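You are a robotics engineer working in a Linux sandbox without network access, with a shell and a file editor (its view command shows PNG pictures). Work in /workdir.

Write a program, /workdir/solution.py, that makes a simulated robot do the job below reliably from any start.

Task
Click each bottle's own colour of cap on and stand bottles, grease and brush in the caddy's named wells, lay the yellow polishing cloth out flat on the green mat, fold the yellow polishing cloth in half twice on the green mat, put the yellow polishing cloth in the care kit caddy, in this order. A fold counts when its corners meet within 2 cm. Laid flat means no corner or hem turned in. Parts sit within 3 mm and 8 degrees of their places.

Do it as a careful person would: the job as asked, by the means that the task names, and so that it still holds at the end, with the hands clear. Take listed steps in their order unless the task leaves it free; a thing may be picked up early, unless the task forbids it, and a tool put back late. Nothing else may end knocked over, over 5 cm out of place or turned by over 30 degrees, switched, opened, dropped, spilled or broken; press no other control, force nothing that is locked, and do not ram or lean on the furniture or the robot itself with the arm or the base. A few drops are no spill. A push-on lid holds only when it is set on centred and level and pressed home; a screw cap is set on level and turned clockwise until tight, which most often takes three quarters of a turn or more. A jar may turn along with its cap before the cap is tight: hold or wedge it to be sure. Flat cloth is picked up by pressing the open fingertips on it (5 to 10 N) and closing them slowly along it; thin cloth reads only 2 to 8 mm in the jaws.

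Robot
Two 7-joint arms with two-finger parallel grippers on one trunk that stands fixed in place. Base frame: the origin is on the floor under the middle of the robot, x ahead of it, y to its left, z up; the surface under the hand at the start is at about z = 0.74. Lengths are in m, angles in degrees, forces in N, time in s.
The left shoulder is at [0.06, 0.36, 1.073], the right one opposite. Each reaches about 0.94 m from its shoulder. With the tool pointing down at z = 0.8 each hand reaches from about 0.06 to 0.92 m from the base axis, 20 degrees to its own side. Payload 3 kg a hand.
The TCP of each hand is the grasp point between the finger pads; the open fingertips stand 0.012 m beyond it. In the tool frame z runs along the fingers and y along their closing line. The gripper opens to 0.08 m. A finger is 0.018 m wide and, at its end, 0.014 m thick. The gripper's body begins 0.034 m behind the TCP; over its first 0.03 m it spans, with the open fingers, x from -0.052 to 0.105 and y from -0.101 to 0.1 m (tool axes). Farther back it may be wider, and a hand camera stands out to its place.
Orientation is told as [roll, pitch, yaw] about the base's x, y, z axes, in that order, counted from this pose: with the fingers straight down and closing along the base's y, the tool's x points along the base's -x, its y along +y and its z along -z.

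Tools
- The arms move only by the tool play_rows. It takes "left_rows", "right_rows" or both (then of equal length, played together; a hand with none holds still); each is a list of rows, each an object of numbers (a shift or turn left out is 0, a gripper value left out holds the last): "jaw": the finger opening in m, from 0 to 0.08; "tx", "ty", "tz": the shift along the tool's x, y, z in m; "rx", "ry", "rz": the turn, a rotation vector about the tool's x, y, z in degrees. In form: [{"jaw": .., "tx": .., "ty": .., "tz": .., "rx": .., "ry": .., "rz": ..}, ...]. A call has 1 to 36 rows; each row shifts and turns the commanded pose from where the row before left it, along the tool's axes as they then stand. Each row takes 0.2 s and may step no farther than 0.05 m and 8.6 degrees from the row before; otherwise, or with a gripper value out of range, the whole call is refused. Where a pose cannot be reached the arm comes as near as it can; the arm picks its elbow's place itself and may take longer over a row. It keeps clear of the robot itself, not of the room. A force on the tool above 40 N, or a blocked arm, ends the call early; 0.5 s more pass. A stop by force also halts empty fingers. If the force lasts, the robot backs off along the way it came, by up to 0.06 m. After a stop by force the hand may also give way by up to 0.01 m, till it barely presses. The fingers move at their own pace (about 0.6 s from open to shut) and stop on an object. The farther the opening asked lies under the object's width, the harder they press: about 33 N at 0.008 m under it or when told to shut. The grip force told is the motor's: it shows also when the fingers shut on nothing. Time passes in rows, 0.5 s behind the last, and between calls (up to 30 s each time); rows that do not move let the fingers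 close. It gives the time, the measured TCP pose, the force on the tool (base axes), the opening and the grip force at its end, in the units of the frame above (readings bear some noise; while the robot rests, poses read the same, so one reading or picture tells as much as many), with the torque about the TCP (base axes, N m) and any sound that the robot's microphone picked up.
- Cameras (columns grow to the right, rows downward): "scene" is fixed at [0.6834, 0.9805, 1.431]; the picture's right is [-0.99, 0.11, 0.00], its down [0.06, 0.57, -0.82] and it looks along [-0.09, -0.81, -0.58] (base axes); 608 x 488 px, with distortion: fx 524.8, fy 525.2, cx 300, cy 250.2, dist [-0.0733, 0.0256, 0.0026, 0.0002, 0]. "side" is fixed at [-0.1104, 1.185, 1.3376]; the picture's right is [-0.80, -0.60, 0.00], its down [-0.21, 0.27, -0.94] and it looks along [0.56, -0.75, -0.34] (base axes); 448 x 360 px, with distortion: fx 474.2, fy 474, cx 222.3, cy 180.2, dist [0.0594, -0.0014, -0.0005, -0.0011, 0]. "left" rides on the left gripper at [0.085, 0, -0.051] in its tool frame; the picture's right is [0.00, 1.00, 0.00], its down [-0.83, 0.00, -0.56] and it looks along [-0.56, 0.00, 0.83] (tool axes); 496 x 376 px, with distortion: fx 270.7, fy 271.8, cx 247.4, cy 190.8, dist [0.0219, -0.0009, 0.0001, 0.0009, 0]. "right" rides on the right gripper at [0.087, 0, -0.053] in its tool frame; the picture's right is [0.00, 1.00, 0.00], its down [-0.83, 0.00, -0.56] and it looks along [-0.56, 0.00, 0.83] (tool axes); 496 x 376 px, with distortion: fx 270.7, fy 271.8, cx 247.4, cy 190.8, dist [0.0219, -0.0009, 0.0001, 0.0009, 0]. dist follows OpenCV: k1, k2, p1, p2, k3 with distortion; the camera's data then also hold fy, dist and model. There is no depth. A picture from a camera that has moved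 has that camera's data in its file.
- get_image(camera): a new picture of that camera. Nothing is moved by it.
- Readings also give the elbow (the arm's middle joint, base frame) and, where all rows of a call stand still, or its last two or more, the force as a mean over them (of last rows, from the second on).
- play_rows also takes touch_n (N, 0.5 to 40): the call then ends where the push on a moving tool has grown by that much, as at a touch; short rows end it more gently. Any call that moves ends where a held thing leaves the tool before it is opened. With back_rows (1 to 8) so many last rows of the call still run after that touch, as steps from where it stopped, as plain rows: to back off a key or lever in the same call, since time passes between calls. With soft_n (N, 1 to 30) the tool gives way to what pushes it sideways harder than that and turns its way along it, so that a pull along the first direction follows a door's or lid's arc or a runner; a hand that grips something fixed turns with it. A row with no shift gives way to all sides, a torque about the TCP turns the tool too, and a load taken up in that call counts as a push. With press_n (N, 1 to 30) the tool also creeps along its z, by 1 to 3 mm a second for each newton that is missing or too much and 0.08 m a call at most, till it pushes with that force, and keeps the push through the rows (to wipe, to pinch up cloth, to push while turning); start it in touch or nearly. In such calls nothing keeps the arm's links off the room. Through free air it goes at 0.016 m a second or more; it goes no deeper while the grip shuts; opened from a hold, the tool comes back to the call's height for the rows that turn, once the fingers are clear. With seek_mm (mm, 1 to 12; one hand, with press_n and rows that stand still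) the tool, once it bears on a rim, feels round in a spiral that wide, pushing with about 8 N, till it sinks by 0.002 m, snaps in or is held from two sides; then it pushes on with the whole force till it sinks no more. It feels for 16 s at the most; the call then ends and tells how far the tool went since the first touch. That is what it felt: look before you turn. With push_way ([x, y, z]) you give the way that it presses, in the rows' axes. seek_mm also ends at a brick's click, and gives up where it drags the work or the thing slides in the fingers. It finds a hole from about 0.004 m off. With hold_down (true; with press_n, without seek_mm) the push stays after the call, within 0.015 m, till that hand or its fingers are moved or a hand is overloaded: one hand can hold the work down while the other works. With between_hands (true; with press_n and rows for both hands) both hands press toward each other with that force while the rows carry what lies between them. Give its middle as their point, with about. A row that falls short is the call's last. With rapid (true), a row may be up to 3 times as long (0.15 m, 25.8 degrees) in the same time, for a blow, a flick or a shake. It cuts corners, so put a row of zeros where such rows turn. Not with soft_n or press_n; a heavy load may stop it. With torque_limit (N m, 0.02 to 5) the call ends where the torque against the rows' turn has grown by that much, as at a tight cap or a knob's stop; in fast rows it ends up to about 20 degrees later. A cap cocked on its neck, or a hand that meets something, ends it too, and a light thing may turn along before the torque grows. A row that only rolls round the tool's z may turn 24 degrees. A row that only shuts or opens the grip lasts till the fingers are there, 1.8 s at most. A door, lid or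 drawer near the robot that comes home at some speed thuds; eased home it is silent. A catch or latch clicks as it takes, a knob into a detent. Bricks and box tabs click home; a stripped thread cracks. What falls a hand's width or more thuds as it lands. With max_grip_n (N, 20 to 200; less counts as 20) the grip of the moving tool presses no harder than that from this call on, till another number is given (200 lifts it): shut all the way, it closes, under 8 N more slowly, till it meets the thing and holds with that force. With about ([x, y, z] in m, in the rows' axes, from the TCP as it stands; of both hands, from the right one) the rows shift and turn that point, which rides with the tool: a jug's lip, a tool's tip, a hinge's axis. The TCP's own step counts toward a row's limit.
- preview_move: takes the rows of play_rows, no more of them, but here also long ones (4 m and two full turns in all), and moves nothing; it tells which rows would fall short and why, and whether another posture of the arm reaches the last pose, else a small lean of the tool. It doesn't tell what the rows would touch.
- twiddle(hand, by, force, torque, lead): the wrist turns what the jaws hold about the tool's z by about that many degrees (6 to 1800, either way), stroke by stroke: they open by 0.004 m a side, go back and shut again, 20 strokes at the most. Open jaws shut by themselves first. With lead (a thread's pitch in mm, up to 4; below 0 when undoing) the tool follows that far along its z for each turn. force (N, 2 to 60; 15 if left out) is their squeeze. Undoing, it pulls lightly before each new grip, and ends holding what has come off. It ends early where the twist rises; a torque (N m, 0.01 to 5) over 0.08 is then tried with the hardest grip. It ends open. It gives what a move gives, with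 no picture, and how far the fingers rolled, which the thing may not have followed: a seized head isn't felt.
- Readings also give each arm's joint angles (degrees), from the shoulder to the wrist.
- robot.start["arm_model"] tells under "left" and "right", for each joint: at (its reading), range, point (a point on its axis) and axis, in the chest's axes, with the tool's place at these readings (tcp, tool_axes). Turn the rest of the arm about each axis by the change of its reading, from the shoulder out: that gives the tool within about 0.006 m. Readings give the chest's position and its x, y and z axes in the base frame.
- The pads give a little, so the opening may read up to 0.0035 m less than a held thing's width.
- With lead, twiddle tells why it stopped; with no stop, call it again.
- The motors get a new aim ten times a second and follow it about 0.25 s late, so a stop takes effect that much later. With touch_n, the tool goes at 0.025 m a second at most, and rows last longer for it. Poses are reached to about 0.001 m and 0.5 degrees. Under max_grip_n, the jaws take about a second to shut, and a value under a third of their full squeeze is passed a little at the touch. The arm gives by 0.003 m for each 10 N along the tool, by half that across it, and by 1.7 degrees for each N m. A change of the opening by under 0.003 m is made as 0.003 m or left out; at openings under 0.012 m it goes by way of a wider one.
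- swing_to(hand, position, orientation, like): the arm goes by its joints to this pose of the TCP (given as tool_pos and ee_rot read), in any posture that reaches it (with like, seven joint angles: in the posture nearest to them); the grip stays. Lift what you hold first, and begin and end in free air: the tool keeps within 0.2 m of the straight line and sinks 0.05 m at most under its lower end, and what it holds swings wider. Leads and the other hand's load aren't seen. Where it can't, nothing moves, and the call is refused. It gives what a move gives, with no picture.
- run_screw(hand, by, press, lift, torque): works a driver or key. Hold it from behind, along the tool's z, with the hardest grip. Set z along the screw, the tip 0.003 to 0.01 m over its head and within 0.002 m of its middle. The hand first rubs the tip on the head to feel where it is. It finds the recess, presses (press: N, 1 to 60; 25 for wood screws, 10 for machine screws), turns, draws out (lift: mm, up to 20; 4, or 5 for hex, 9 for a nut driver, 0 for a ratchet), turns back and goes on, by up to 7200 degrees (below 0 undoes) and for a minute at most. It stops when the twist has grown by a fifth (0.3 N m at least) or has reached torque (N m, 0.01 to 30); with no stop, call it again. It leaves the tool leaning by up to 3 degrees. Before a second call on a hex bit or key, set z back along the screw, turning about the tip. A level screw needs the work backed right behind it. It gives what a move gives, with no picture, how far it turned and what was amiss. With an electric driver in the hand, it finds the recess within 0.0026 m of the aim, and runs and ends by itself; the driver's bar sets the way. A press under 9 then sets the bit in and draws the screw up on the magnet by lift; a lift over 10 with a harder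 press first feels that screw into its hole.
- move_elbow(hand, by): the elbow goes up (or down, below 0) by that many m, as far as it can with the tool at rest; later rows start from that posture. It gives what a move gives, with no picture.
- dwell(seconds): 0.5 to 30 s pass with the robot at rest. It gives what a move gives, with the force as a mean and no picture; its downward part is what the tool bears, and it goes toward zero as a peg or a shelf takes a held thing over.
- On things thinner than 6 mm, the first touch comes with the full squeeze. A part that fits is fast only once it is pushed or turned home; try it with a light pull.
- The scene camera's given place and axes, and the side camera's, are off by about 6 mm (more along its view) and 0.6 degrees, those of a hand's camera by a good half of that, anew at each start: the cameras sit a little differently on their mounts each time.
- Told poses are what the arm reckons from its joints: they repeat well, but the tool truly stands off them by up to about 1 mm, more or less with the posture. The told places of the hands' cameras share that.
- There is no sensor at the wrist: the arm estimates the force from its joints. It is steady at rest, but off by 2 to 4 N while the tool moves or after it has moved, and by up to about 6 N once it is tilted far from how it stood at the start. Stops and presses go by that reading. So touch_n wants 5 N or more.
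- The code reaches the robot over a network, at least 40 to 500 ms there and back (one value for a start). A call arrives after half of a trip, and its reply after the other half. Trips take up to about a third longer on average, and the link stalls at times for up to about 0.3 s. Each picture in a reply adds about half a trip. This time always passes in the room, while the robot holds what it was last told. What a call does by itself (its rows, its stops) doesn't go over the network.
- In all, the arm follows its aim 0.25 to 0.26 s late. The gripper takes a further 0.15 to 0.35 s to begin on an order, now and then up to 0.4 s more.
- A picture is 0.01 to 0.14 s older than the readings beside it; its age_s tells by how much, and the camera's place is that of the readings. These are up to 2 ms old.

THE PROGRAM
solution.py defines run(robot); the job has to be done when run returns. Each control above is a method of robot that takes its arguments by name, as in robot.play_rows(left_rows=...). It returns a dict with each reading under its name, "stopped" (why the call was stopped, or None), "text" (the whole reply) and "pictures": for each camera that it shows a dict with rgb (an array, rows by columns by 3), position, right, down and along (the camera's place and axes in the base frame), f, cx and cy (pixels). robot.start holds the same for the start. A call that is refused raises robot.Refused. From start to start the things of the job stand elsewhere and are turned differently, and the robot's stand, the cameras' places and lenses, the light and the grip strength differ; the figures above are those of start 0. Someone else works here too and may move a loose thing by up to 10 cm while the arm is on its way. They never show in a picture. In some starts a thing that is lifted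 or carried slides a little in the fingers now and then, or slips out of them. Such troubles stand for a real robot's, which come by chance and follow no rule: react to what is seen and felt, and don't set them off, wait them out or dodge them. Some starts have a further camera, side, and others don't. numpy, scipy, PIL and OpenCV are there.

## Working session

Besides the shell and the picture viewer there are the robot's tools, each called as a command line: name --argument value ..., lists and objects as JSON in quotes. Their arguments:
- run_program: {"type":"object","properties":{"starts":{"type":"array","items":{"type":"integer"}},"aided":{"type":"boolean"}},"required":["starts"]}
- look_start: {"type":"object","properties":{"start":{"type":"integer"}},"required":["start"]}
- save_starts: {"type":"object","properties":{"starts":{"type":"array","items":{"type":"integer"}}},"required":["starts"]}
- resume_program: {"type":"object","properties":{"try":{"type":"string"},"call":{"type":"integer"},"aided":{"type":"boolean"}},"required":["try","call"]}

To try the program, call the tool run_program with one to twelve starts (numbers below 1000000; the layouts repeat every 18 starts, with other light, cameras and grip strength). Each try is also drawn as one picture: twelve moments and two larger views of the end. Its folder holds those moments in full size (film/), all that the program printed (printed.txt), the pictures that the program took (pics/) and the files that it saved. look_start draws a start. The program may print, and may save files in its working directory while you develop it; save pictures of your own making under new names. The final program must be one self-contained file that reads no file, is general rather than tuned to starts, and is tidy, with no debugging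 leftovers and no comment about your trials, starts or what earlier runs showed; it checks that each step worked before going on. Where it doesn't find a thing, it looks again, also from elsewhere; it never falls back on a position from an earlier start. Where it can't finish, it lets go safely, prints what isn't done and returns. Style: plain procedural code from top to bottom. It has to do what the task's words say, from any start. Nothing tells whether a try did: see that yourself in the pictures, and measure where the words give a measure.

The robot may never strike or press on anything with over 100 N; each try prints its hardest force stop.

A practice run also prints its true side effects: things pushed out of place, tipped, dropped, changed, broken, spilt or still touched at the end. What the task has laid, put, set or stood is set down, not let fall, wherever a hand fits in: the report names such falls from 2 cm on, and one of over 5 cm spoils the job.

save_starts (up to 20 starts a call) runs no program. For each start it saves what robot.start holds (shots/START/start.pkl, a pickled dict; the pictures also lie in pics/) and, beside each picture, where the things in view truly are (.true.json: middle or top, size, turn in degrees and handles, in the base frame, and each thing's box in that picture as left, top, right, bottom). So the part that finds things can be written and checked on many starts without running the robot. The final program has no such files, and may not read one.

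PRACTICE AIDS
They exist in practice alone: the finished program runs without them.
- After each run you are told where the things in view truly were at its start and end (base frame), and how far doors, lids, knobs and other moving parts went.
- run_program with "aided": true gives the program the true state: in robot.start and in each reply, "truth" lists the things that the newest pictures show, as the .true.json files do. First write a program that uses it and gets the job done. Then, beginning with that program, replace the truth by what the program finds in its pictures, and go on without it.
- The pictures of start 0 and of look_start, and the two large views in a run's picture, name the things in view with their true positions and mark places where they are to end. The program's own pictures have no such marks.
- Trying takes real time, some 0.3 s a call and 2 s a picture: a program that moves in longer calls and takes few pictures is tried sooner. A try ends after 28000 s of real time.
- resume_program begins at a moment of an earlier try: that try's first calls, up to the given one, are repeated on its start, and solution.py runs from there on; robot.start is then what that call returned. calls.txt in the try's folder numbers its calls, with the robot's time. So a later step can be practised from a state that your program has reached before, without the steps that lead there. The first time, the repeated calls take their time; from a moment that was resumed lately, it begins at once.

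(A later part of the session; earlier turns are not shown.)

```bash
cd /workdir && cat src/p1_motion.py
```

```text
# ---------------------------------------------------------------- geometry

def heading(angle):
    return np.array([np.cos(np.radians(angle)), np.sin(np.radians(angle))])


def angle_of(vector):
    return np.degrees(np.arctan2(vector[1], vector[0]))


def wrap(angle, period=360.0):
    return (angle + period / 2) % period - period / 2


def unit(vector):
    return vector / max(np.linalg.norm(vector), 1e-9)


def distance(a, b):
    """Level distance between two points."""
    return float(np.hypot(a[0] - b[0], a[1] - b[1]))


def at_height(point, z):
    return np.array([point[0], point[1], z])


def make_pose(point, yaw, lean=(0.0, 0.0)):
    return np.array([*point, yaw, *lean], float)


def tilted(point, yaw, tilt):
    """A pose that leans about the fingers' closing line; a tilt above 0 points them away from the camera."""
    return make_pose(point, yaw, tilt * heading(yaw))


def shifted(pose, dx=0.0, dy=0.0, dz=0.0):
    return pose + [dx, dy, dz, 0, 0, 0]


def tool_axes(pose):
    lean, turn = (cv2.Rodrigues(np.radians(vector))[0] for vector in ([pose[5], -pose[4], 0.0], [0.0, 0.0, pose[3]]))
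    return lean @ turn @ FINGERS_DOWN


def measured(hand):
    """The TCP and the tool's axes as they read."""
    turn = Rotation.from_euler('xyz', readings[hand + '_ee_rot'], degrees=True).as_matrix()
    return np.array(readings[hand + '_tool_pos']), turn @ FINGERS_DOWN


def measured_pose(hand):
    """The pose as it reads, with the yaw unwrapped the way the wrist is wound."""
    point, axes = measured(hand)
    lean = unit(axes[:2, 2]) * np.degrees(np.arccos(np.clip(-axes[2, 2], -1, 1)))
    yaw = angle_of(-(tool_axes(make_pose(point, 0, lean)) @ FINGERS_DOWN).T @ axes[:, 0])
    joints = readings[hand + '_joint angles']
    wound = (joints[6] - joints[0] - joints[2]) * (1 if hand == 'left' else -1)
    return make_pose(point, wound + wrap(yaw - wound), lean)


def bench_point(u, v, z=TABLE):
    """Bench axes start at the mat's middle: u runs away from the caddy, v away from the wall."""
    return at_height(world['mat'] + u * heading(world['mat_yaw']) + v * heading(world['mat_yaw'] + 90), z)


def bench_coords(points):
    axes = np.array([heading(world['mat_yaw']), heading(world['mat_yaw'] + 90)])
    return (np.asarray(points)[..., :2] - world['mat']) @ axes.T


# ---------------------------------------------------------------- what an arm can do

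def shoulder(hand):
    return np.array(readings['chest position']) + world['shoulders'][hand]


def bearing(hand, point):
    return angle_of(point[:2] - shoulder(hand)[:2])


def wrist_of(hand, point, axes):
    flange = point - HAND_LENGTH * axes[:, 2]
    arm = unit(flange - shoulder(hand))
    return flange - WRIST_OFFSET * unit(arm - (arm @ axes[:, 2]) * axes[:, 2])


def stretch(hand, pose):
    return np.linalg.norm(wrist_of(hand, pose[:3], tool_axes(pose)) - shoulder(hand))


def can_reach(hand, pose):
    twist = (pose[3] - bearing(hand, pose)) * (1 if hand == 'left' else -1)
    return 0.22 < stretch(hand, pose) <= REACH + 1e-3 and -200 <= twist <= 105


def reaching(hand, point, yaw, lean=(0.0, 0.0)):
    """A pose at a point that leans farther outward, if the reach demands it."""
    for extra in range(47):
        pose = make_pose(point, yaw, lean + extra * heading(bearing(hand, point)))
        if stretch(hand, pose) <= REACH:
            break
    return pose


def in_reach(hand, point):
    return stretch(hand, make_pose(point, 0, 45 * heading(bearing(hand, point)))) <= REACH


def yaw_choices(hand, point, yaw, period=180):
    """The yaws, a period apart, that the wrist can take at a point."""
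    side = 1 if hand == 'left' else -1
    first = bearing(hand, point) + wrap(yaw - bearing(hand, point))
    return [y for y in first + np.arange(-360, 361, period) if -200 <= (y - bearing(hand, point)) * side <= 105]


def hand_boxes(jaw):
    finger = [[[-0.009, 0.009], [jaw / 2, jaw / 2 + 0.014], [-0.01, TIP]],
              [[-0.011, 0.011], [jaw / 2, jaw / 2 + 0.027], [-0.034, -0.01]]]
    twin = [[x, [-y[1], -y[0]], z] for x, y, z in finger]
    return np.concatenate([HAND_BOXES, finger, twin])


def box_corners(pose, boxes):
    corners = np.array([corner for box in boxes for corner in itertools.product(*box)])
    return pose[:3] + corners @ tool_axes(pose).T


def gap_to_points(pose, boxes, points):
    if not len(points):
        return 1.0
    local = ((points - pose[:3]) @ tool_axes(pose))[:, None, :]
    outside = np.maximum(np.maximum(boxes[:, :, 0] - local, local - boxes[:, :, 1]), 0)
    return float(np.linalg.norm(outside, axis=2).min())


def room_gap(pose, jaw=0.08, points=()):
    """The hand's least distance from the wall, the bench top (its fingers aside) and the points."""
    body = box_corners(pose, HAND_BOXES)
    return min(body[:, 2].min() - MAT_TOP, bench_coords(body)[:, 1].min() - world['wall'] - 0.01,
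               gap_to_points(pose, hand_boxes(jaw), points))


def wrist_clears(hand, pose, points):
    """Whether the wrist, which sinks as the hand leans, stays above the points."""
    offsets = points - wrist_of(hand, pose[:3], tool_axes(pose))
    return not ((np.hypot(offsets[:, 0], offsets[:, 1]) < 0.15) & (offsets[:, 2] > -0.076)).any()


def poses_at(hand, point, yaws, jaw, points, tilts=(0,), under=()):
    """The ways to have the TCP at a point, come from above, each as its cost and its pose."""
    tall, points = points[points[:, 2] > TABLE + 0.07], points[np.linalg.norm(points[:, :2] - point[:2], axis=1) < 0.17]
    options = []
    for tilt, wanted in itertools.product(tilts, yaws):
        for yaw in yaw_choices(hand, point, wanted, 360):
            pose = tilted(point + [0, 0, 1e-4 * abs(tilt)], yaw, tilt)
            if can_reach(hand, pose) and can_reach(hand, shifted(pose, dz=0.12)) and gap_to_points(pose, HAND_BOXES, under) > 0.002:
                gap = room_gap(pose, jaw, points)
                if gap > 0.003 and wrist_clears(hand, pose, tall) and unhindered(hand, pose) and unhindered(hand, shifted(pose, dz=0.12)):
                    cost = (abs(yaw - bearing(hand, point)) + 0.3 * abs(yaw - aims[hand][3])) / 120 + abs(tilt) / 10
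                    options.append((cost + 150 * max(0.02 - gap, 0), pose))
    return options


def cheapest(options):
    """Of some tuples that begin with a cost, the one that costs least; None if there is none."""
    return min((option for option in options if option and np.isfinite(option[0])), key=lambda option: option[0], default=None)


def arm_spheres(hand, pose):
    """The arm, elbow up, as spheres: rows of x, y, z and radius."""
    axes, start = tool_axes(pose), shoulder(hand)
    wrist = wrist_of(hand, pose[:3], axes)
    span = min(np.linalg.norm(wrist - start), UPPER_ARM + FOREARM - 1e-3)
    along = unit(wrist - start)
    ahead = (span ** 2 + UPPER_ARM ** 2 - FOREARM ** 2) / (2 * span)
    elbow = start + along * ahead + unit([0, 0, 1] - along * along[2]) * np.sqrt(max(UPPER_ARM ** 2 - ahead ** 2, 0))
    spheres = [[*p, 0.075] for p in np.linspace(start, elbow, 4)] + [[*p, 0.07] for p in np.linspace(elbow, wrist, 7)]
    for x, y, z, radius in ((0, 0, -0.26, 0.06), (0, 0, -0.2, 0.06), (0, 0, -0.135, 0.06), (0, -0.07, -0.07, 0.042),
                            (0, 0, -0.07, 0.052), (0, 0.07, -0.07, 0.042), (0.088, 0, -0.06, 0.028), (0, 0, -0.01, 0.03)):
        spheres.append([*(pose[:3] + axes @ [x, y, z]), radius])
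    return np.array(spheres)


def arms_gap(poses):
    a, b = (arm_spheres(hand, poses[hand]) for hand in HANDS)
    return float((np.linalg.norm(a[:, None, :3] - b[:, :3], axis=2) - a[:, 3:] - b[:, 3]).min())


# ---------------------------------------------------------------- moving

def call(control, **arguments):
    try:
        reply = getattr(robot, control)(**arguments)
    except robot.Refused as refusal:
        raise Trouble(f'{control} was refused: {refusal}')
    readings.update({name: value for name, value in reply.items() if name != 'pictures'})
    return reply


def rows_through(hand, poses):
    point, axes = measured(hand)
    rows = []
    for pose in poses:
        next_axes = tool_axes(pose)
        step = [*(axes.T @ (pose[:3] - point)), *Rotation.from_matrix(axes.T @ next_axes).as_rotvec(degrees=True)]
        rows.append(dict(zip(('tx', 'ty', 'tz', 'rx', 'ry', 'rz'), map(float, step))))
        point, axes = pose[:3], next_axes
    return rows


def miss(hand, pose):
    """How far the hand stands from a pose, a degree counting as 2 mm."""
    point, axes = measured(hand)
    turn = Rotation.from_matrix(axes.T @ tool_axes(pose)).magnitude()
    return np.linalg.norm(point - pose[:3]) + 0.002 * np.degrees(turn)


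def move_hands(paths, step=0.04, turn=7.0, jaw=None, rest=0, **options):
    """Moves one or both hands through their waypoints. Tells whether a touch that was asked for ended it."""
    now = {hand: aims[hand] if miss(hand, aims[hand]) < 0.003 else measured_pose(hand) for hand in paths}
    poses = {hand: [] for hand in paths}
    for waypoints in zip(*paths.values()):
        legs = [goal - now[hand] for hand, goal in zip(paths, waypoints)]
        count = max(max(np.linalg.norm(leg[:3]) / step, (abs(leg[3]) + np.linalg.norm(leg[4:])) / turn) for leg in legs)
        count = max(1, int(np.ceil(count - 1e-6)))
        for hand, goal in zip(paths, waypoints):
            poses[hand] += list(np.linspace(now[hand], goal, count + 1)[1:])
            now[hand] = goal
    for hand in paths:
        poses[hand] += [now[hand]] * rest
    while any(poses.values()):
        rows = {hand + '_rows': rows_through(hand, poses[hand][:36]) for hand in paths}
        for hand in paths:
            if jaw is not None:
                rows[hand + '_rows'][0]['jaw'] = float(jaw)
            aims[hand], poses[hand] = poses[hand][:36][-1], poses[hand][36:]
        stopped = call('play_rows', **rows, **options)['stopped']
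        if stopped or any(miss(hand, aims[hand]) > 0.012 for hand in paths):
            aims.update({hand: measured_pose(hand) for hand in paths})
            if stopped and 'as much as was asked' in stopped:
                return True
            raise Trouble(stopped or 'an arm fell short')
    return False


def move(hand, *waypoints, **options):
    return move_hands({hand: waypoints}, **options)


def set_jaws(hands, jaw, **options):
    """Opens or shuts the fingers where the hands stand."""
    stopped = call('play_rows', **{hand + '_rows': [{'jaw': float(jaw)}, {}] for hand in hands}, **options)['stopped']
    if stopped and jaw == 0:
        aims.update({hand: measured_pose(hand) for hand in hands})
        raise Trouble(stopped)


def width(hand):
    return readings[hand + '_width']


def lifted(hand, pose, z):
    """The same pose, no lower than z, leaning more if the reach demands it."""
    return reaching(hand, at_height(pose, max(pose[2], z)), pose[3], pose[4:])


def path_gap(hand, waypoints):
    """How near a hand's arm comes to the other one on its way through some poses."""
    path = np.concatenate([np.linspace(a, b, 6)[1:] for a, b in zip([aims[hand]] + waypoints, waypoints)])
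    return min(arms_gap({hand: pose, OTHER[hand]: aims[OTHER[hand]]}) for pose in path)


def unhindered(hand, pose):
    """Whether a pose is clear of the other arm, if that one holds the cloth and so can't make way."""
    return OTHER[hand] not in world['pinched'] or arms_gap({hand: pose, OTHER[hand]: aims[OTHER[hand]]}) > 0.02


def make_way(hand, waypoints):
    if OTHER[hand] not in world['pinched'] and path_gap(hand, waypoints) < 0.07:
        park(OTHER[hand], [aims[hand]] + waypoints)


def travel(hand, goal, z=TRAVEL_Z, **options):
    """Up, across above everything on the bench and round the other arm, and down to the goal."""
    raise_elbow(hand)
    legs = [lifted(hand, aims[hand], z), lifted(hand, goal, z), goal]
    if distance(aims[hand], goal) < 0.02 and abs(aims[hand][3] - goal[3]) < 10:
        legs = [goal]
    make_way(hand, legs)
    if len(legs) > 1 and path_gap(hand, legs) < 0.02:
        middle = (legs[0] + legs[1]) / 2
        bends = [shifted(middle, *(aside * unit((middle - aims[OTHER[hand]])[:2]))) for aside in (0.0, 0.06, 0.12, 0.2, 0.3)]
        routes = [[legs[0], lifted(hand, bend, z), *legs[1:]] for bend in bends if in_reach(hand, bend[:3])]
        legs = max(routes or [legs], key=lambda route: min(path_gap(hand, route), 0.03))
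    starts = [aims[hand]] + legs
    move(hand, *([leg for leg, start in zip(legs, starts) if np.abs(leg - start).max() > 1e-4] or [goal]), **options)


def park(hand, others):
    """Takes a hand back near its shoulder, clear of the wall and of the poses that the other hand is to take."""
    options = []
    for angle, span in itertools.product(range(-75, 76, 15), (0.3, 0.38)):
        pose = make_pose(at_height(shoulder(hand)[:2] + span * heading(angle), TABLE + 0.36), angle)
        gap = min(arms_gap({hand: pose, OTHER[hand]: other}) for other in others)
        options.append((min(gap, 0.16) - 5 * max(0.07 - room_gap(pose), 0) - 0.03 * distance(pose, aims[hand]) - 2e-4 * abs(angle), pose))
    goal = max(options, key=lambda option: option[0])[1]
    if miss(hand, goal) > 0.02:
        move(hand, lifted(hand, aims[hand], TRAVEL_Z + 0.05), goal)
        raise_elbow(hand)


def raise_elbow(hand):
    """Undoes the sideways drift of the elbow that turns of the wrist bring about."""
    if abs(readings[hand + '_joint angles'][2]) > 45 and aims[hand][2] > TRAVEL_Z - 0.05:
        call('move_elbow', hand=hand, by=0.3)
```

```bash
cd /workdir && cat src/p2_vision.py
```

```text
# ---------------------------------------------------------------- pictures

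def prepared(picture, camera):
    """A picture with its camera's pose as arrays, its colour maps, and the pixels that no finger hides."""
    view = {'camera': camera, 'rgb': balanced(picture['rgb'].astype(np.float32)),
            'told': (np.array(picture['position']), np.array([picture[name] for name in ('right', 'down', 'along')])),
            'lens': np.array([[picture['f'], 0, picture['cx']], [0, picture.get('fy', picture['f']), picture['cy']], [0, 0, 1]]),
            'dist': np.array(picture.get('dist', np.zeros(5)), float)}
    view = mounted(view, mounts.get(camera, np.zeros(6)))
    view.update(colour_maps(view['rgb']), free=np.ones(view['rgb'].shape[:2], np.float32))
    if camera in HANDS:
        pose = measured_pose(camera)
        for box in hand_boxes(width(camera))[len(HAND_BOXES):]:
            view = hiding(view, box_corners(pose, [box]))
    return view


def hiding(view, points, margin=4):
    """The view without the patch that some points span."""
    free, hull = view['free'].copy(), cv2.convexHull(project(view, points).astype(np.int32))
    cv2.polylines(cv2.fillConvexPoly(free, hull, 0.0), [hull], True, 0.0, 2 * margin)
    return {**view, 'free': free}


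def mounted(view, mount):
    """The view with its camera shifted (mm) and turned (degrees) in its own axes."""
    point, axes = view['told']
    turn = Rotation.from_rotvec(mount[3:], degrees=True).as_matrix()
    return {**view, 'at': point + mount[:3] @ axes / 1000, 'axes': turn.T @ axes}


def look(camera):
    return prepared(call('get_image', camera=camera)['pictures'][camera], camera)


def ramp(value, low, high):
    return np.clip((value - low) / (high - low), 0, 1).astype(np.float32)


def balanced(rgb):
    """The picture without the colour cast that its grey things show."""
    pixels = rgb[::4, ::4].reshape(-1, 3)
    top = pixels.max(axis=1)
    grey = (top > 50) & (top < 240) & (pixels.min(axis=1) > 0.68 * top) & (pixels @ [-0.5, 1, -0.5] < 0.07 * top)
    if grey.sum() < 200:
        return rgb
    cast = np.median(pixels[grey] / pixels[grey].mean(axis=1, keepdims=True), axis=0)
    glare = ramp(rgb.min(axis=2, keepdims=True), 225, 250)
    return rgb / (cast + glare * (cast.min() - cast))


def colour_maps(rgb):
    """For each colour of the job, how surely each pixel has it (0 to 1)."""
    r, g, b = cv2.GaussianBlur(rgb, (0, 0), 0.7).transpose(2, 0, 1)
    top, low = np.maximum(np.maximum(r, g), b) + 10, np.minimum(np.minimum(r, g), b)
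    redness = (r - g) / np.maximum(r - b, 1)
    warm = ramp((r - b) / top, 0.25, 0.45)
    greenness = g - (r + b) / 2
    greenish = ramp(greenness / top, 0.07, 0.13) * ramp((g - np.maximum(r, b)) / top, 0.0, 0.06)
    of_mat = greenness[(greenish > 0.9) & (greenness < 0.22 * top)]
    glaring = ramp(greenness / (np.percentile(of_mat, 80) if len(of_mat) > 3000 else 20), 1.25, 1.55)
    return {'blue': ramp((b - np.maximum(r, 0.9 * g)) / np.minimum(top, 150), 0.14, 0.32), 'mat': greenish,
            'green': greenish * np.maximum(ramp(greenness / top, 0.235, 0.3), glaring),
            'yellow': warm * ramp(redness, 0.46, 0.41) * ramp((g - b) / top, 0.22, 0.32),
            'wood': warm * ramp(redness, 0.36, 0.41) * ramp(redness, 0.64, 0.58),
            'orange': warm * ramp(redness, 0.58, 0.64),
            'grey': ramp((top - 10 - low) / top, 0.3, 0.2), 'light': np.log(low + 10),
            'cream': np.log(low + 10) + 1.5 * np.clip(np.log((r + 10) / (b + 10)), -0.1, 0.1)}


def project(view, points):
    local = (np.asarray(points, float) - view['at']) @ view['axes'].T
    x, y = np.moveaxis(local[..., :2] / np.maximum(local[..., 2:], 1e-3), -1, 0)
    k1, k2, p1, p2, k3 = view['dist']
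    r2 = np.minimum(x * x + y * y, 4.0)
    gain = 1 + k1 * r2 + k2 * r2 ** 2 + k3 * r2 ** 3
    bent = np.stack([x * gain + 2 * p1 * x * y + p2 * (r2 + 2 * x * x), y * gain + p1 * (r2 + 2 * y * y) + 2 * p2 * x * y], -1)
    return np.clip(bent * np.diag(view['lens'])[:2] + view['lens'][:2, 2], -2000, 2000)


def on_level(view, pixels, z):
    """Where the rays through some pixels meet the level z."""
    flat = cv2.undistortPoints(np.asarray(pixels, float).reshape(-1, 1, 2), view['lens'], view['dist']).reshape(-1, 2)
    rays = np.column_stack([flat, np.ones(len(flat))]) @ view['axes']
    return view['at'][:2] + rays[:, :2] * (np.reshape(z, (-1, 1)) - view['at'][2]) / np.minimum(rays[:, 2:], -1e-3)


def make_grid(middle, yaw, half_length, half_width, cell):
    """Level points in rows and columns; the columns advance along the yaw."""
    along, across = (np.arange(-round(half / cell), round(half / cell) + 1) * cell for half in (half_length, half_width))
    return middle[:2] + along[None, :, None] * heading(yaw) + across[:, None, None] * heading(yaw + 90)


def grid_points(grid, cells):
    return grid[0, 0] + np.asarray(cells, float) @ np.array([grid[0, 1] - grid[0, 0], grid[1, 0] - grid[0, 0]])


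def grid_cells(grid, points):
    return (points - grid[0, 0]) @ np.linalg.inv(np.array([grid[0, 1] - grid[0, 0], grid[1, 0] - grid[0, 0]]))


def from_above(view, grid, z, *names):
    """The named maps of a view as they would look from straight above, if all lay on the level z."""
    pixels = project(view, np.dstack([grid, np.full(grid.shape[:2], z)])).astype(np.float32)
    return [cv2.remap(view[name], pixels, None, cv2.INTER_LINEAR) for name in names]


def disc(radius):
    return cv2.getStructuringElement(cv2.MORPH_ELLIPSE, (2 * radius + 1, 2 * radius + 1))


def blobs(mask, least=1):
    """The connected patches of a mask, largest first, each as its cells (column, row)."""
    count, labels, stats, _ = cv2.connectedComponentsWithStats(mask.astype(np.uint8))
    order = [k for k in 1 + np.argsort(-stats[1:count, cv2.CC_STAT_AREA]) if stats[k, cv2.CC_STAT_AREA] >= least]
    return [np.argwhere(labels == k)[:, ::-1] for k in order[:40]]


def rectangle(points):
    """Middle, yaw of the long side, length and breadth of the least rectangle round some points."""
    middle, (a, b), yaw = cv2.minAreaRect((points * 1000).astype(np.float32))
    return np.array(middle) / 1000, yaw if a >= b else yaw + 90, max(a, b) / 1000, min(a, b) / 1000


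# ---------------------------------------------------------------- finding the mat, the wall and the caddy

def find_mat(views):
    """The mat's middle and the yaw of its long side, pointing away from the robot; None if it isn't seen."""
    grid = make_grid(np.array([0.65, 0.0]), 0, 0.6, 1.0, 0.004)
    best = None
    for view in views:
        green = cv2.morphologyEx((from_above(view, grid, MAT_TOP, 'mat')[0] > 0.5).astype(np.uint8), cv2.MORPH_OPEN, disc(7))
        for cells in blobs(green, 3000)[:1]:
            middle, yaw, length, breadth = rectangle(grid_points(grid, cells))
            error = abs(length - MAT_SIZE[0]) + abs(breadth - MAT_SIZE[1]) + (0 if view['camera'] in HANDS else 0.015)
            yaw = angle_of(middle) + wrap(yaw - angle_of(middle), 180)
            if error < 0.12 and (best is None or error < best[0]):
                best = error, middle + (MAT_SIZE[0] - length) / 2 * heading(yaw), yaw
    return best and best[1:]


def find_wall(views):
    """The v of the bench's back edge: the first long step in brightness behind the mat."""
    grid = make_grid(bench_point(-0.1, -0.55), world['mat_yaw'], 0.4, 0.2, 0.004)
    edges = []
    for view in views:
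        light, free, grey = from_above(view, grid, TABLE, 'light', 'free', 'grey')
        clear = cv2.erode((free * grey > 0.5).astype(np.uint8), disc(3)) > 0
        steps = np.where(clear, cv2.Sobel(cv2.GaussianBlur(light, (0, 0), 1.5), -1, 0, 1) / 8, np.nan)
        profile = np.array([abs(np.nanmedian(row)) if np.isfinite(row).sum() > 30 else 0.0 for row in steps])
        strong = np.flatnonzero(profile > max(0.012, 0.5 * profile.max()))
        if len(strong):
            edges.append(bench_coords(grid[strong[-1], 0])[1] - 0.005)
    return float(np.median(edges)) if edges else None


def find_words(view, middle, reach):
    """White words on a dark ground near a point: for each its pixel, its place and its length."""
    grid = make_grid(middle, 0, reach, reach, 0.0006)
    light, free, grey = from_above(view, grid, CADDY_TOP, 'light', 'free', 'grey')
    ground = cv2.morphologyEx(cv2.GaussianBlur(light, (0, 0), 1.0), cv2.MORPH_OPEN, disc(12))
    shine = np.clip(np.exp(light - ground) - 1.2, 0, None) * (grey > 0.3)
    letters = (shine > np.maximum(0.3, 0.3 * cv2.dilate(shine, disc(8)))).astype(np.uint8)
    inside = cv2.erode((free > 0.5).astype(np.uint8), disc(4))
    words = []
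    for cells in blobs(cv2.morphologyEx(letters, cv2.MORPH_CLOSE, disc(4)), 300):
        place, yaw, length, breadth = rectangle(grid_points(grid, cells))
        if 0.018 < length < 0.07 and 0.005 < breadth < 0.018 and inside[cells[:, 1], cells[:, 0]].all():
            place = grid_points(grid, cells.mean(axis=0))
            words.append({'pixel': project(view, at_height(place, CADDY_TOP)), 'yaw': yaw, 'length': length, 'breadth': breadth})
    return words


def caddy_points(caddy, local):
    """Points of the caddy (u along its row of wells, v toward its tray) in the base frame."""
    return caddy[:2] + np.asarray(local)[..., :2] @ np.array([heading(caddy[2]), heading(caddy[2] + 90)])


def find_caddy(view, near, reach=0.25):
    """The caddy's x, y and yaw from its labels, with the pairs (label, pixel) behind them; or None."""
    words = find_words(view, near, reach)
    pairs = [(k, word, on_level(view, word['pixel'], label[2])[0]) for word in words for k, label in enumerate(LABELS)
             if abs(word['length'] - label[3]) < 0.003 and abs(word['breadth'] - label[4]) < 0.003]
    best = None
    for (k1, word1, at1), (k2, word2, at2) in itertools.combinations(pairs, 2):
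        if k1 == k2 or abs(distance(at1, at2) - distance(LABELS[k1], LABELS[k2])) > 0.004:
            continue
        yaw = angle_of(at2 - at1) - angle_of(LABELS[k2] - LABELS[k1])
        caddy = np.array([*(at1 - caddy_points([0, 0, yaw], LABELS[k1])), yaw])
        agree = [(k, word, at) for k, word, at in pairs
                 if distance(at, caddy_points(caddy, LABELS[k])) < 0.005 and abs(wrap(word['yaw'] - yaw, 180)) < 12]
        score = len(agree) - 50 * sum(abs(word['length'] - LABELS[k, 3]) for k, word, _ in agree)
        if 'caddy' in world:
            score += 0.8 * (abs(wrap(yaw - world['caddy'][2])) < 40)
        if score > 2.4 and (best is None or score > best[0]):
            best = score, caddy, agree
    if best is None:
        return None
    _, caddy, agree = best
    labels, places = LABELS[[k for k, _, _ in agree]], np.array([at for _, _, at in agree])
    caddy = least_squares(lambda guess: 1000 * (caddy_points(guess, labels) - places).ravel(), caddy, loss='soft_l1').x
    return caddy, [(k, word['pixel']) for k, word, _ in agree]


def fit_mount(sightings, caddy):
    """How a hand's camera sits on its mount, from several views of the labels; also the mean miss in mm."""
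    def misses(unknown):
        found = [1000 * (on_level(mounted(view, unknown[:6]), [pixel for _, pixel in seen], LABELS[[k for k, _ in seen], 2])
                         - caddy_points(unknown[6:] * [0.001, 0.001, 1], LABELS[[k for k, _ in seen]])).ravel()
                 for view, seen in sightings]
        return np.concatenate(found + [0.3 * unknown[:6] / [3, 3, 3, 0.35, 0.35, 0.35]])
    fit = least_squares(misses, np.concatenate([np.zeros(6), caddy * [1000, 1000, 1]]), loss='soft_l1', f_scale=0.4)
    return fit.x[:6], np.abs(fit.fun[:-6]).mean()


# ---------------------------------------------------------------- finding the parts

def outline(name, section, yaw):
    """Points round a stretch of a part, given as pairs of height and radius, about the middle of its foot."""
    if name == 'brush':
        flat = np.array([[a, b] for a in np.linspace(-0.03, 0.03, 7) for b in (-0.01, 0.01)]) @ np.array([heading(yaw), heading(yaw + 90)])
        return np.array([[*point, z] for z, _ in section for point in flat])
    return np.array([[*(radius * heading(angle)), z] for z, radius in section for angle in range(0, 360, 15)])


def stencil(view, grid, level, name, foot, yaw):
    """Weights that add up to 1 where the part's colour should show and to -1 on a band round the part."""
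    canvas = np.zeros(grid.shape[:2], np.uint8)
    for coloured, section in sections(name):
        rays = foot + outline(name, section, yaw) - view['at']
        cells = grid_cells(grid, view['at'][:2] + rays[:, :2] * (level - view['at'][2]) / rays[:, 2:])
        cv2.fillConvexPoly(canvas, cv2.convexHull(np.round(cells * 16).astype(np.int32)), 2 if coloured else 1, shift=4)
    band = (cv2.dilate(canvas, disc(round(0.004 / distance(grid[0, 0], grid[0, 1])))) > 0) & (canvas == 0)
    return ((canvas == 2) / max((canvas == 2).sum(), 1) - band / max(band.sum(), 1)).astype(np.float32)


def sections(name):
    """A part's stretches from the foot up, each with whether it bears the part's colour."""
    part = PARTS[name]
    if world['capped'].get(name):
        return part['sections'] + [(True, [(part['seat'], CAP_RADIUS), (part['seat'] + CAP_HEIGHT, CAP_RADIUS)])]
    return part['sections']


def skin(name, foot, yaw):
    """Points all over a part."""
    profile = np.array([level for _, section in sections(name) for level in section])
    heights = np.linspace(0, profile[-1, 0], 12)
    return foot + outline(name, np.column_stack([heights, np.interp(heights, *profile[np.argsort(profile[:, 0])].T)]), yaw)


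def part_height(name):
    return sections(name)[-1][1][-1][0]


def fit_lid(view, foot, reach, cell):
    """Seeks the grease tub's pale round lid by its edge. Gives how well it fits (0 to 1), the foot and a yaw."""
    radius, level = grip_width('grease') / 2, foot[2] + part_height('grease')
    grid = make_grid(foot, 0, reach + radius + 0.004, reach + radius + 0.004, cell)
    cream, free, grey = from_above(view, grid, level, 'cream', 'free', 'grey')
    blur = max(0.8 * cell, (view['at'][2] - level) / view['lens'][0, 0])
    slopes = np.array(np.gradient(cv2.GaussianBlur(cream, (0, 0), blur / cell), cell))[::-1]
    slopes *= cv2.erode(free, disc(1 + round(2 * blur / cell))) / np.hypot(np.linalg.norm(slopes, axis=0), 0.02 / blur)
    offsets = make_grid(np.zeros(2), 0, radius + 0.004, radius + 0.004, cell).transpose(2, 0, 1)
    spans = np.linalg.norm(offsets, axis=0) + 1e-9
    ring, inside = np.exp(-0.5 * ((spans - radius) / blur) ** 2), spans < radius - 0.002
    scores = sum(cv2.matchTemplate(slope.astype(np.float32), (-offset / spans * ring / ring.sum()).astype(np.float32), cv2.TM_CCORR)
                 for slope, offset in zip(slopes, offsets))
    scores *= ramp(cv2.matchTemplate(grey, (inside / inside.sum()).astype(np.float32), cv2.TM_CCORR), 0.4, 0.7)
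    near_best = np.clip(scores - scores.max() + 0.03, 0, None)
    row, column = (np.average(index, weights=near_best) - size // 2 for index, size in zip(np.indices(scores.shape), scores.shape))
    return float(scores.max()), foot + [column * cell, row * cell, 0], 0.0


def fit_part(view, name, foot, yaw=0.0, reach=0.008, cell=0.0005):
    """Slides a part's stencil over a view. Gives how well it fits at best (0 to 1), the foot and the yaw."""
    if name == 'grease':
        return fit_lid(view, foot, reach, cell)
    level = foot[2] + 0.8 * part_height(name)
    slant = distance(foot, view['at']) / max(view['at'][2] - foot[2] - part_height(name), 0.03)
    half = 0.045 + part_height(name) * min(slant, 1.5)
    yaws = yaw + np.arange(-6.0, 6.1, 1.0) if name == 'brush' else [0.0]
    for _ in range(2):
        grid = make_grid(foot, 0, half + reach, half + reach, cell)
        colour, free = from_above(view, grid, level, PARTS[name]['colour'], 'free')
        margin = round(reach / cell)
        inner = grid[margin:-margin, margin:-margin]
        scores = np.array([cv2.matchTemplate(colour * free, stencil(view, inner, level, name, foot, turn), cv2.TM_CCORR)
                           for turn in yaws])
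        near_best = np.clip(scores - scores.max() + 0.01, 0, None)
        turn, row, column = (np.average(index, weights=near_best) for index in np.indices(scores.shape))
        foot, yaw = foot + [(column - margin) * cell, (row - margin) * cell, 0], float(np.interp(turn, range(len(yaws)), yaws))
        reach, yaws = 4 * cell, yaw + np.arange(-2.0, 2.1, 0.5) if name == 'brush' else [0.0]
    return float(scores.max()), foot, yaw


def view_middle(view):
    """The point of the bench in the middle of what a hand's camera sees past the fingers."""
    return on_level(view, [[view['lens'][0, 2], 0.35 * len(view['free'])]], TABLE)[0]


def find_part(view, name):
    """The best fit of a part in a view; None if it isn't there."""
    if name == 'grease':
        guesses = [fit_lid(view, at_height(view_middle(view), TABLE), 0.33, 0.002)[1:]]
    else:
        mask = cv2.morphologyEx((view[PARTS[name]['colour']] * view['free'] > 0.5).astype(np.uint8), cv2.MORPH_OPEN, disc(1))
        level = TABLE + 0.8 * PARTS[name].get('seat', part_height(name))
        boxes = [rectangle(on_level(view, pixels, level)) for pixels in blobs(mask, 25)]
        guesses = [(middle, yaw) for middle, yaw, length, _ in boxes if length < 0.13]
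    fits = [fit_part(view, name, at_height(middle, floor_at(middle)), yaw, 0.02, 0.001) for middle, yaw in guesses if on_bench(middle)]
    fits = [fit_part(view, name, at_height(foot, floor_at(foot)), yaw, 0.003) for score, foot, yaw in fits if score > 0.4]
    best = max(fits, key=lambda fit: fit[0], default=None)
    if best and name == 'grease':
        expected = name in world['parts'] and distance(best[1], world['parts'][name][0]) < 0.015
        return best if best[0] > (0.72 if expected else 0.82) else None
    return best if best and best[0] > 0.55 else None


def on_bench(point):
    u, v = bench_coords(point)
    return -0.7 < u < 0.25 and world['wall'] < v < MAT_SIZE[1] / 2 + 0.05


def caddy_coords(points):
    caddy = world['caddy']
    return (np.asarray(points)[..., :2] - caddy[:2]) @ np.array([heading(caddy[2]), heading(caddy[2] + 90)]).T


def floor_at(point):
    """The height of what a part would stand on at a point."""
    if 'caddy' in world and (np.abs(caddy_coords(point)) < CADDY_SIZE / 2).all():
        return CADDY_FLOOR
    return MAT_TOP if (np.abs(bench_coords(point)) < MAT_SIZE / 2).all() else TABLE


# ---------------------------------------------------------------- finding the cloth

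def find_cloth(view):
    """The cloth's outline (anticlockwise, a point every 2 mm), its area, middle and corners; None if it isn't seen."""
    grid = make_grid(view_middle(view), 0, 0.4, 0.4, 0.001)
    yellow, free = from_above(view, grid, MAT_TOP + 0.002, 'yellow', 'free')
    mask = cv2.morphologyEx((yellow * free > 0.5).astype(np.uint8), cv2.MORPH_CLOSE, disc(1))
    contours = cv2.findContours(cv2.morphologyEx(mask, cv2.MORPH_OPEN, disc(1)), cv2.RETR_EXTERNAL, cv2.CHAIN_APPROX_NONE)[0]
    contour = max(contours, key=cv2.contourArea, default=None)
    if contour is None or cv2.contourArea(contour) < 2000:
        return None
    cells = contour[::1 if cv2.contourArea(contour, True) > 0 else -1, 0].astype(float)
    cells = np.mean([np.roll(cells, k, axis=0) for k in (-1, 0, 1)], axis=0)
    way = np.cumsum(np.linalg.norm(cells - np.roll(cells, 1, axis=0), axis=1))
    cells = np.column_stack([np.interp(np.arange(0, way[-1], 2), way, axis, period=way[-1]) for axis in cells.T])
    clear = cv2.erode((free > 0.5).astype(np.uint8), disc(4), borderValue=0)[tuple(np.round(cells).astype(int).T[::-1])] > 0
    moments, points = cv2.moments(contour), grid_points(grid, cells)
    return {'outline': points, 'whole': clear.all(), 'area': moments['m00'] * 1e-6, 'corners': find_corners(points, clear),
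            'middle': grid_points(grid, [moments['m10'] / moments['m00'], moments['m01'] / moments['m00']])}


def fit_line(points):
    """A point of the line through some points, its direction from the first to the last, and their scatter round it."""
    _, spread, axes = np.linalg.svd(points - points.mean(axis=0))
    return points.mean(axis=0), axes[0] * np.sign(axes[0] @ (points[-1] - points[0])), spread[1] / np.sqrt(len(points))


def find_corners(outline, clear):
    """The tips of an outline, each with how much it looks like a corner of the cloth itself: square, sharp and straight."""
    ahead, behind = ((np.roll(outline, k, axis=0) - outline).T for k in (-8, 8))
    angles = (angle_of(behind) - angle_of(ahead)) % 360
    corners = []
    for k in np.flatnonzero((angles < 145) & (angles <= np.min([np.roll(angles, k) for k in range(-7, 8)], axis=0))):
        if clear[np.arange(k - 8, k + 9) % len(clear)].all():
            (a, first, bent_a), (b, second, bent_b) = (fit_line(outline[(k + way * np.arange(2, 14)) % len(outline)]) for way in (1, -1))
            angle = (angle_of(second) - angle_of(first)) % 360
            meet = a + first * np.linalg.lstsq(np.column_stack([first, -second]), b - a, rcond=None)[0][0]
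            blunt = np.linalg.norm(outline - meet, axis=1).min()
            flaws = ((angle - 90) / 22) ** 2 + (max(blunt - 0.0012, 0) / 0.002) ** 2 + ((bent_a + bent_b) / 0.0015) ** 2
            corners.append({'at': meet if blunt < 0.004 else outline[k], 'inward': heading(angle_of(first) + angle / 2),
                            'quality': float(np.exp(-flaws / 2))})
    return corners


def tip_of(outline, near, outward, reach):
    """The point of an outline, within a reach of some place, that lies farthest in a direction; None if there is none."""
    points = outline[np.linalg.norm(outline - near, axis=1) < reach]
    return points[(points @ outward).argmax()] if len(points) else None


def box_tips(cloth):
    """The four corners, anticlockwise, of a cloth that is roughly a rectangle; the first two share a short side."""
    middle, yaw, _, _ = rectangle(cloth['outline'])
    return [{'at': tip_of(cloth['outline'], middle, heading(angle), 1.0), 'inward': -heading(angle)} for angle in yaw + np.arange(-45, 270, 90)]
```

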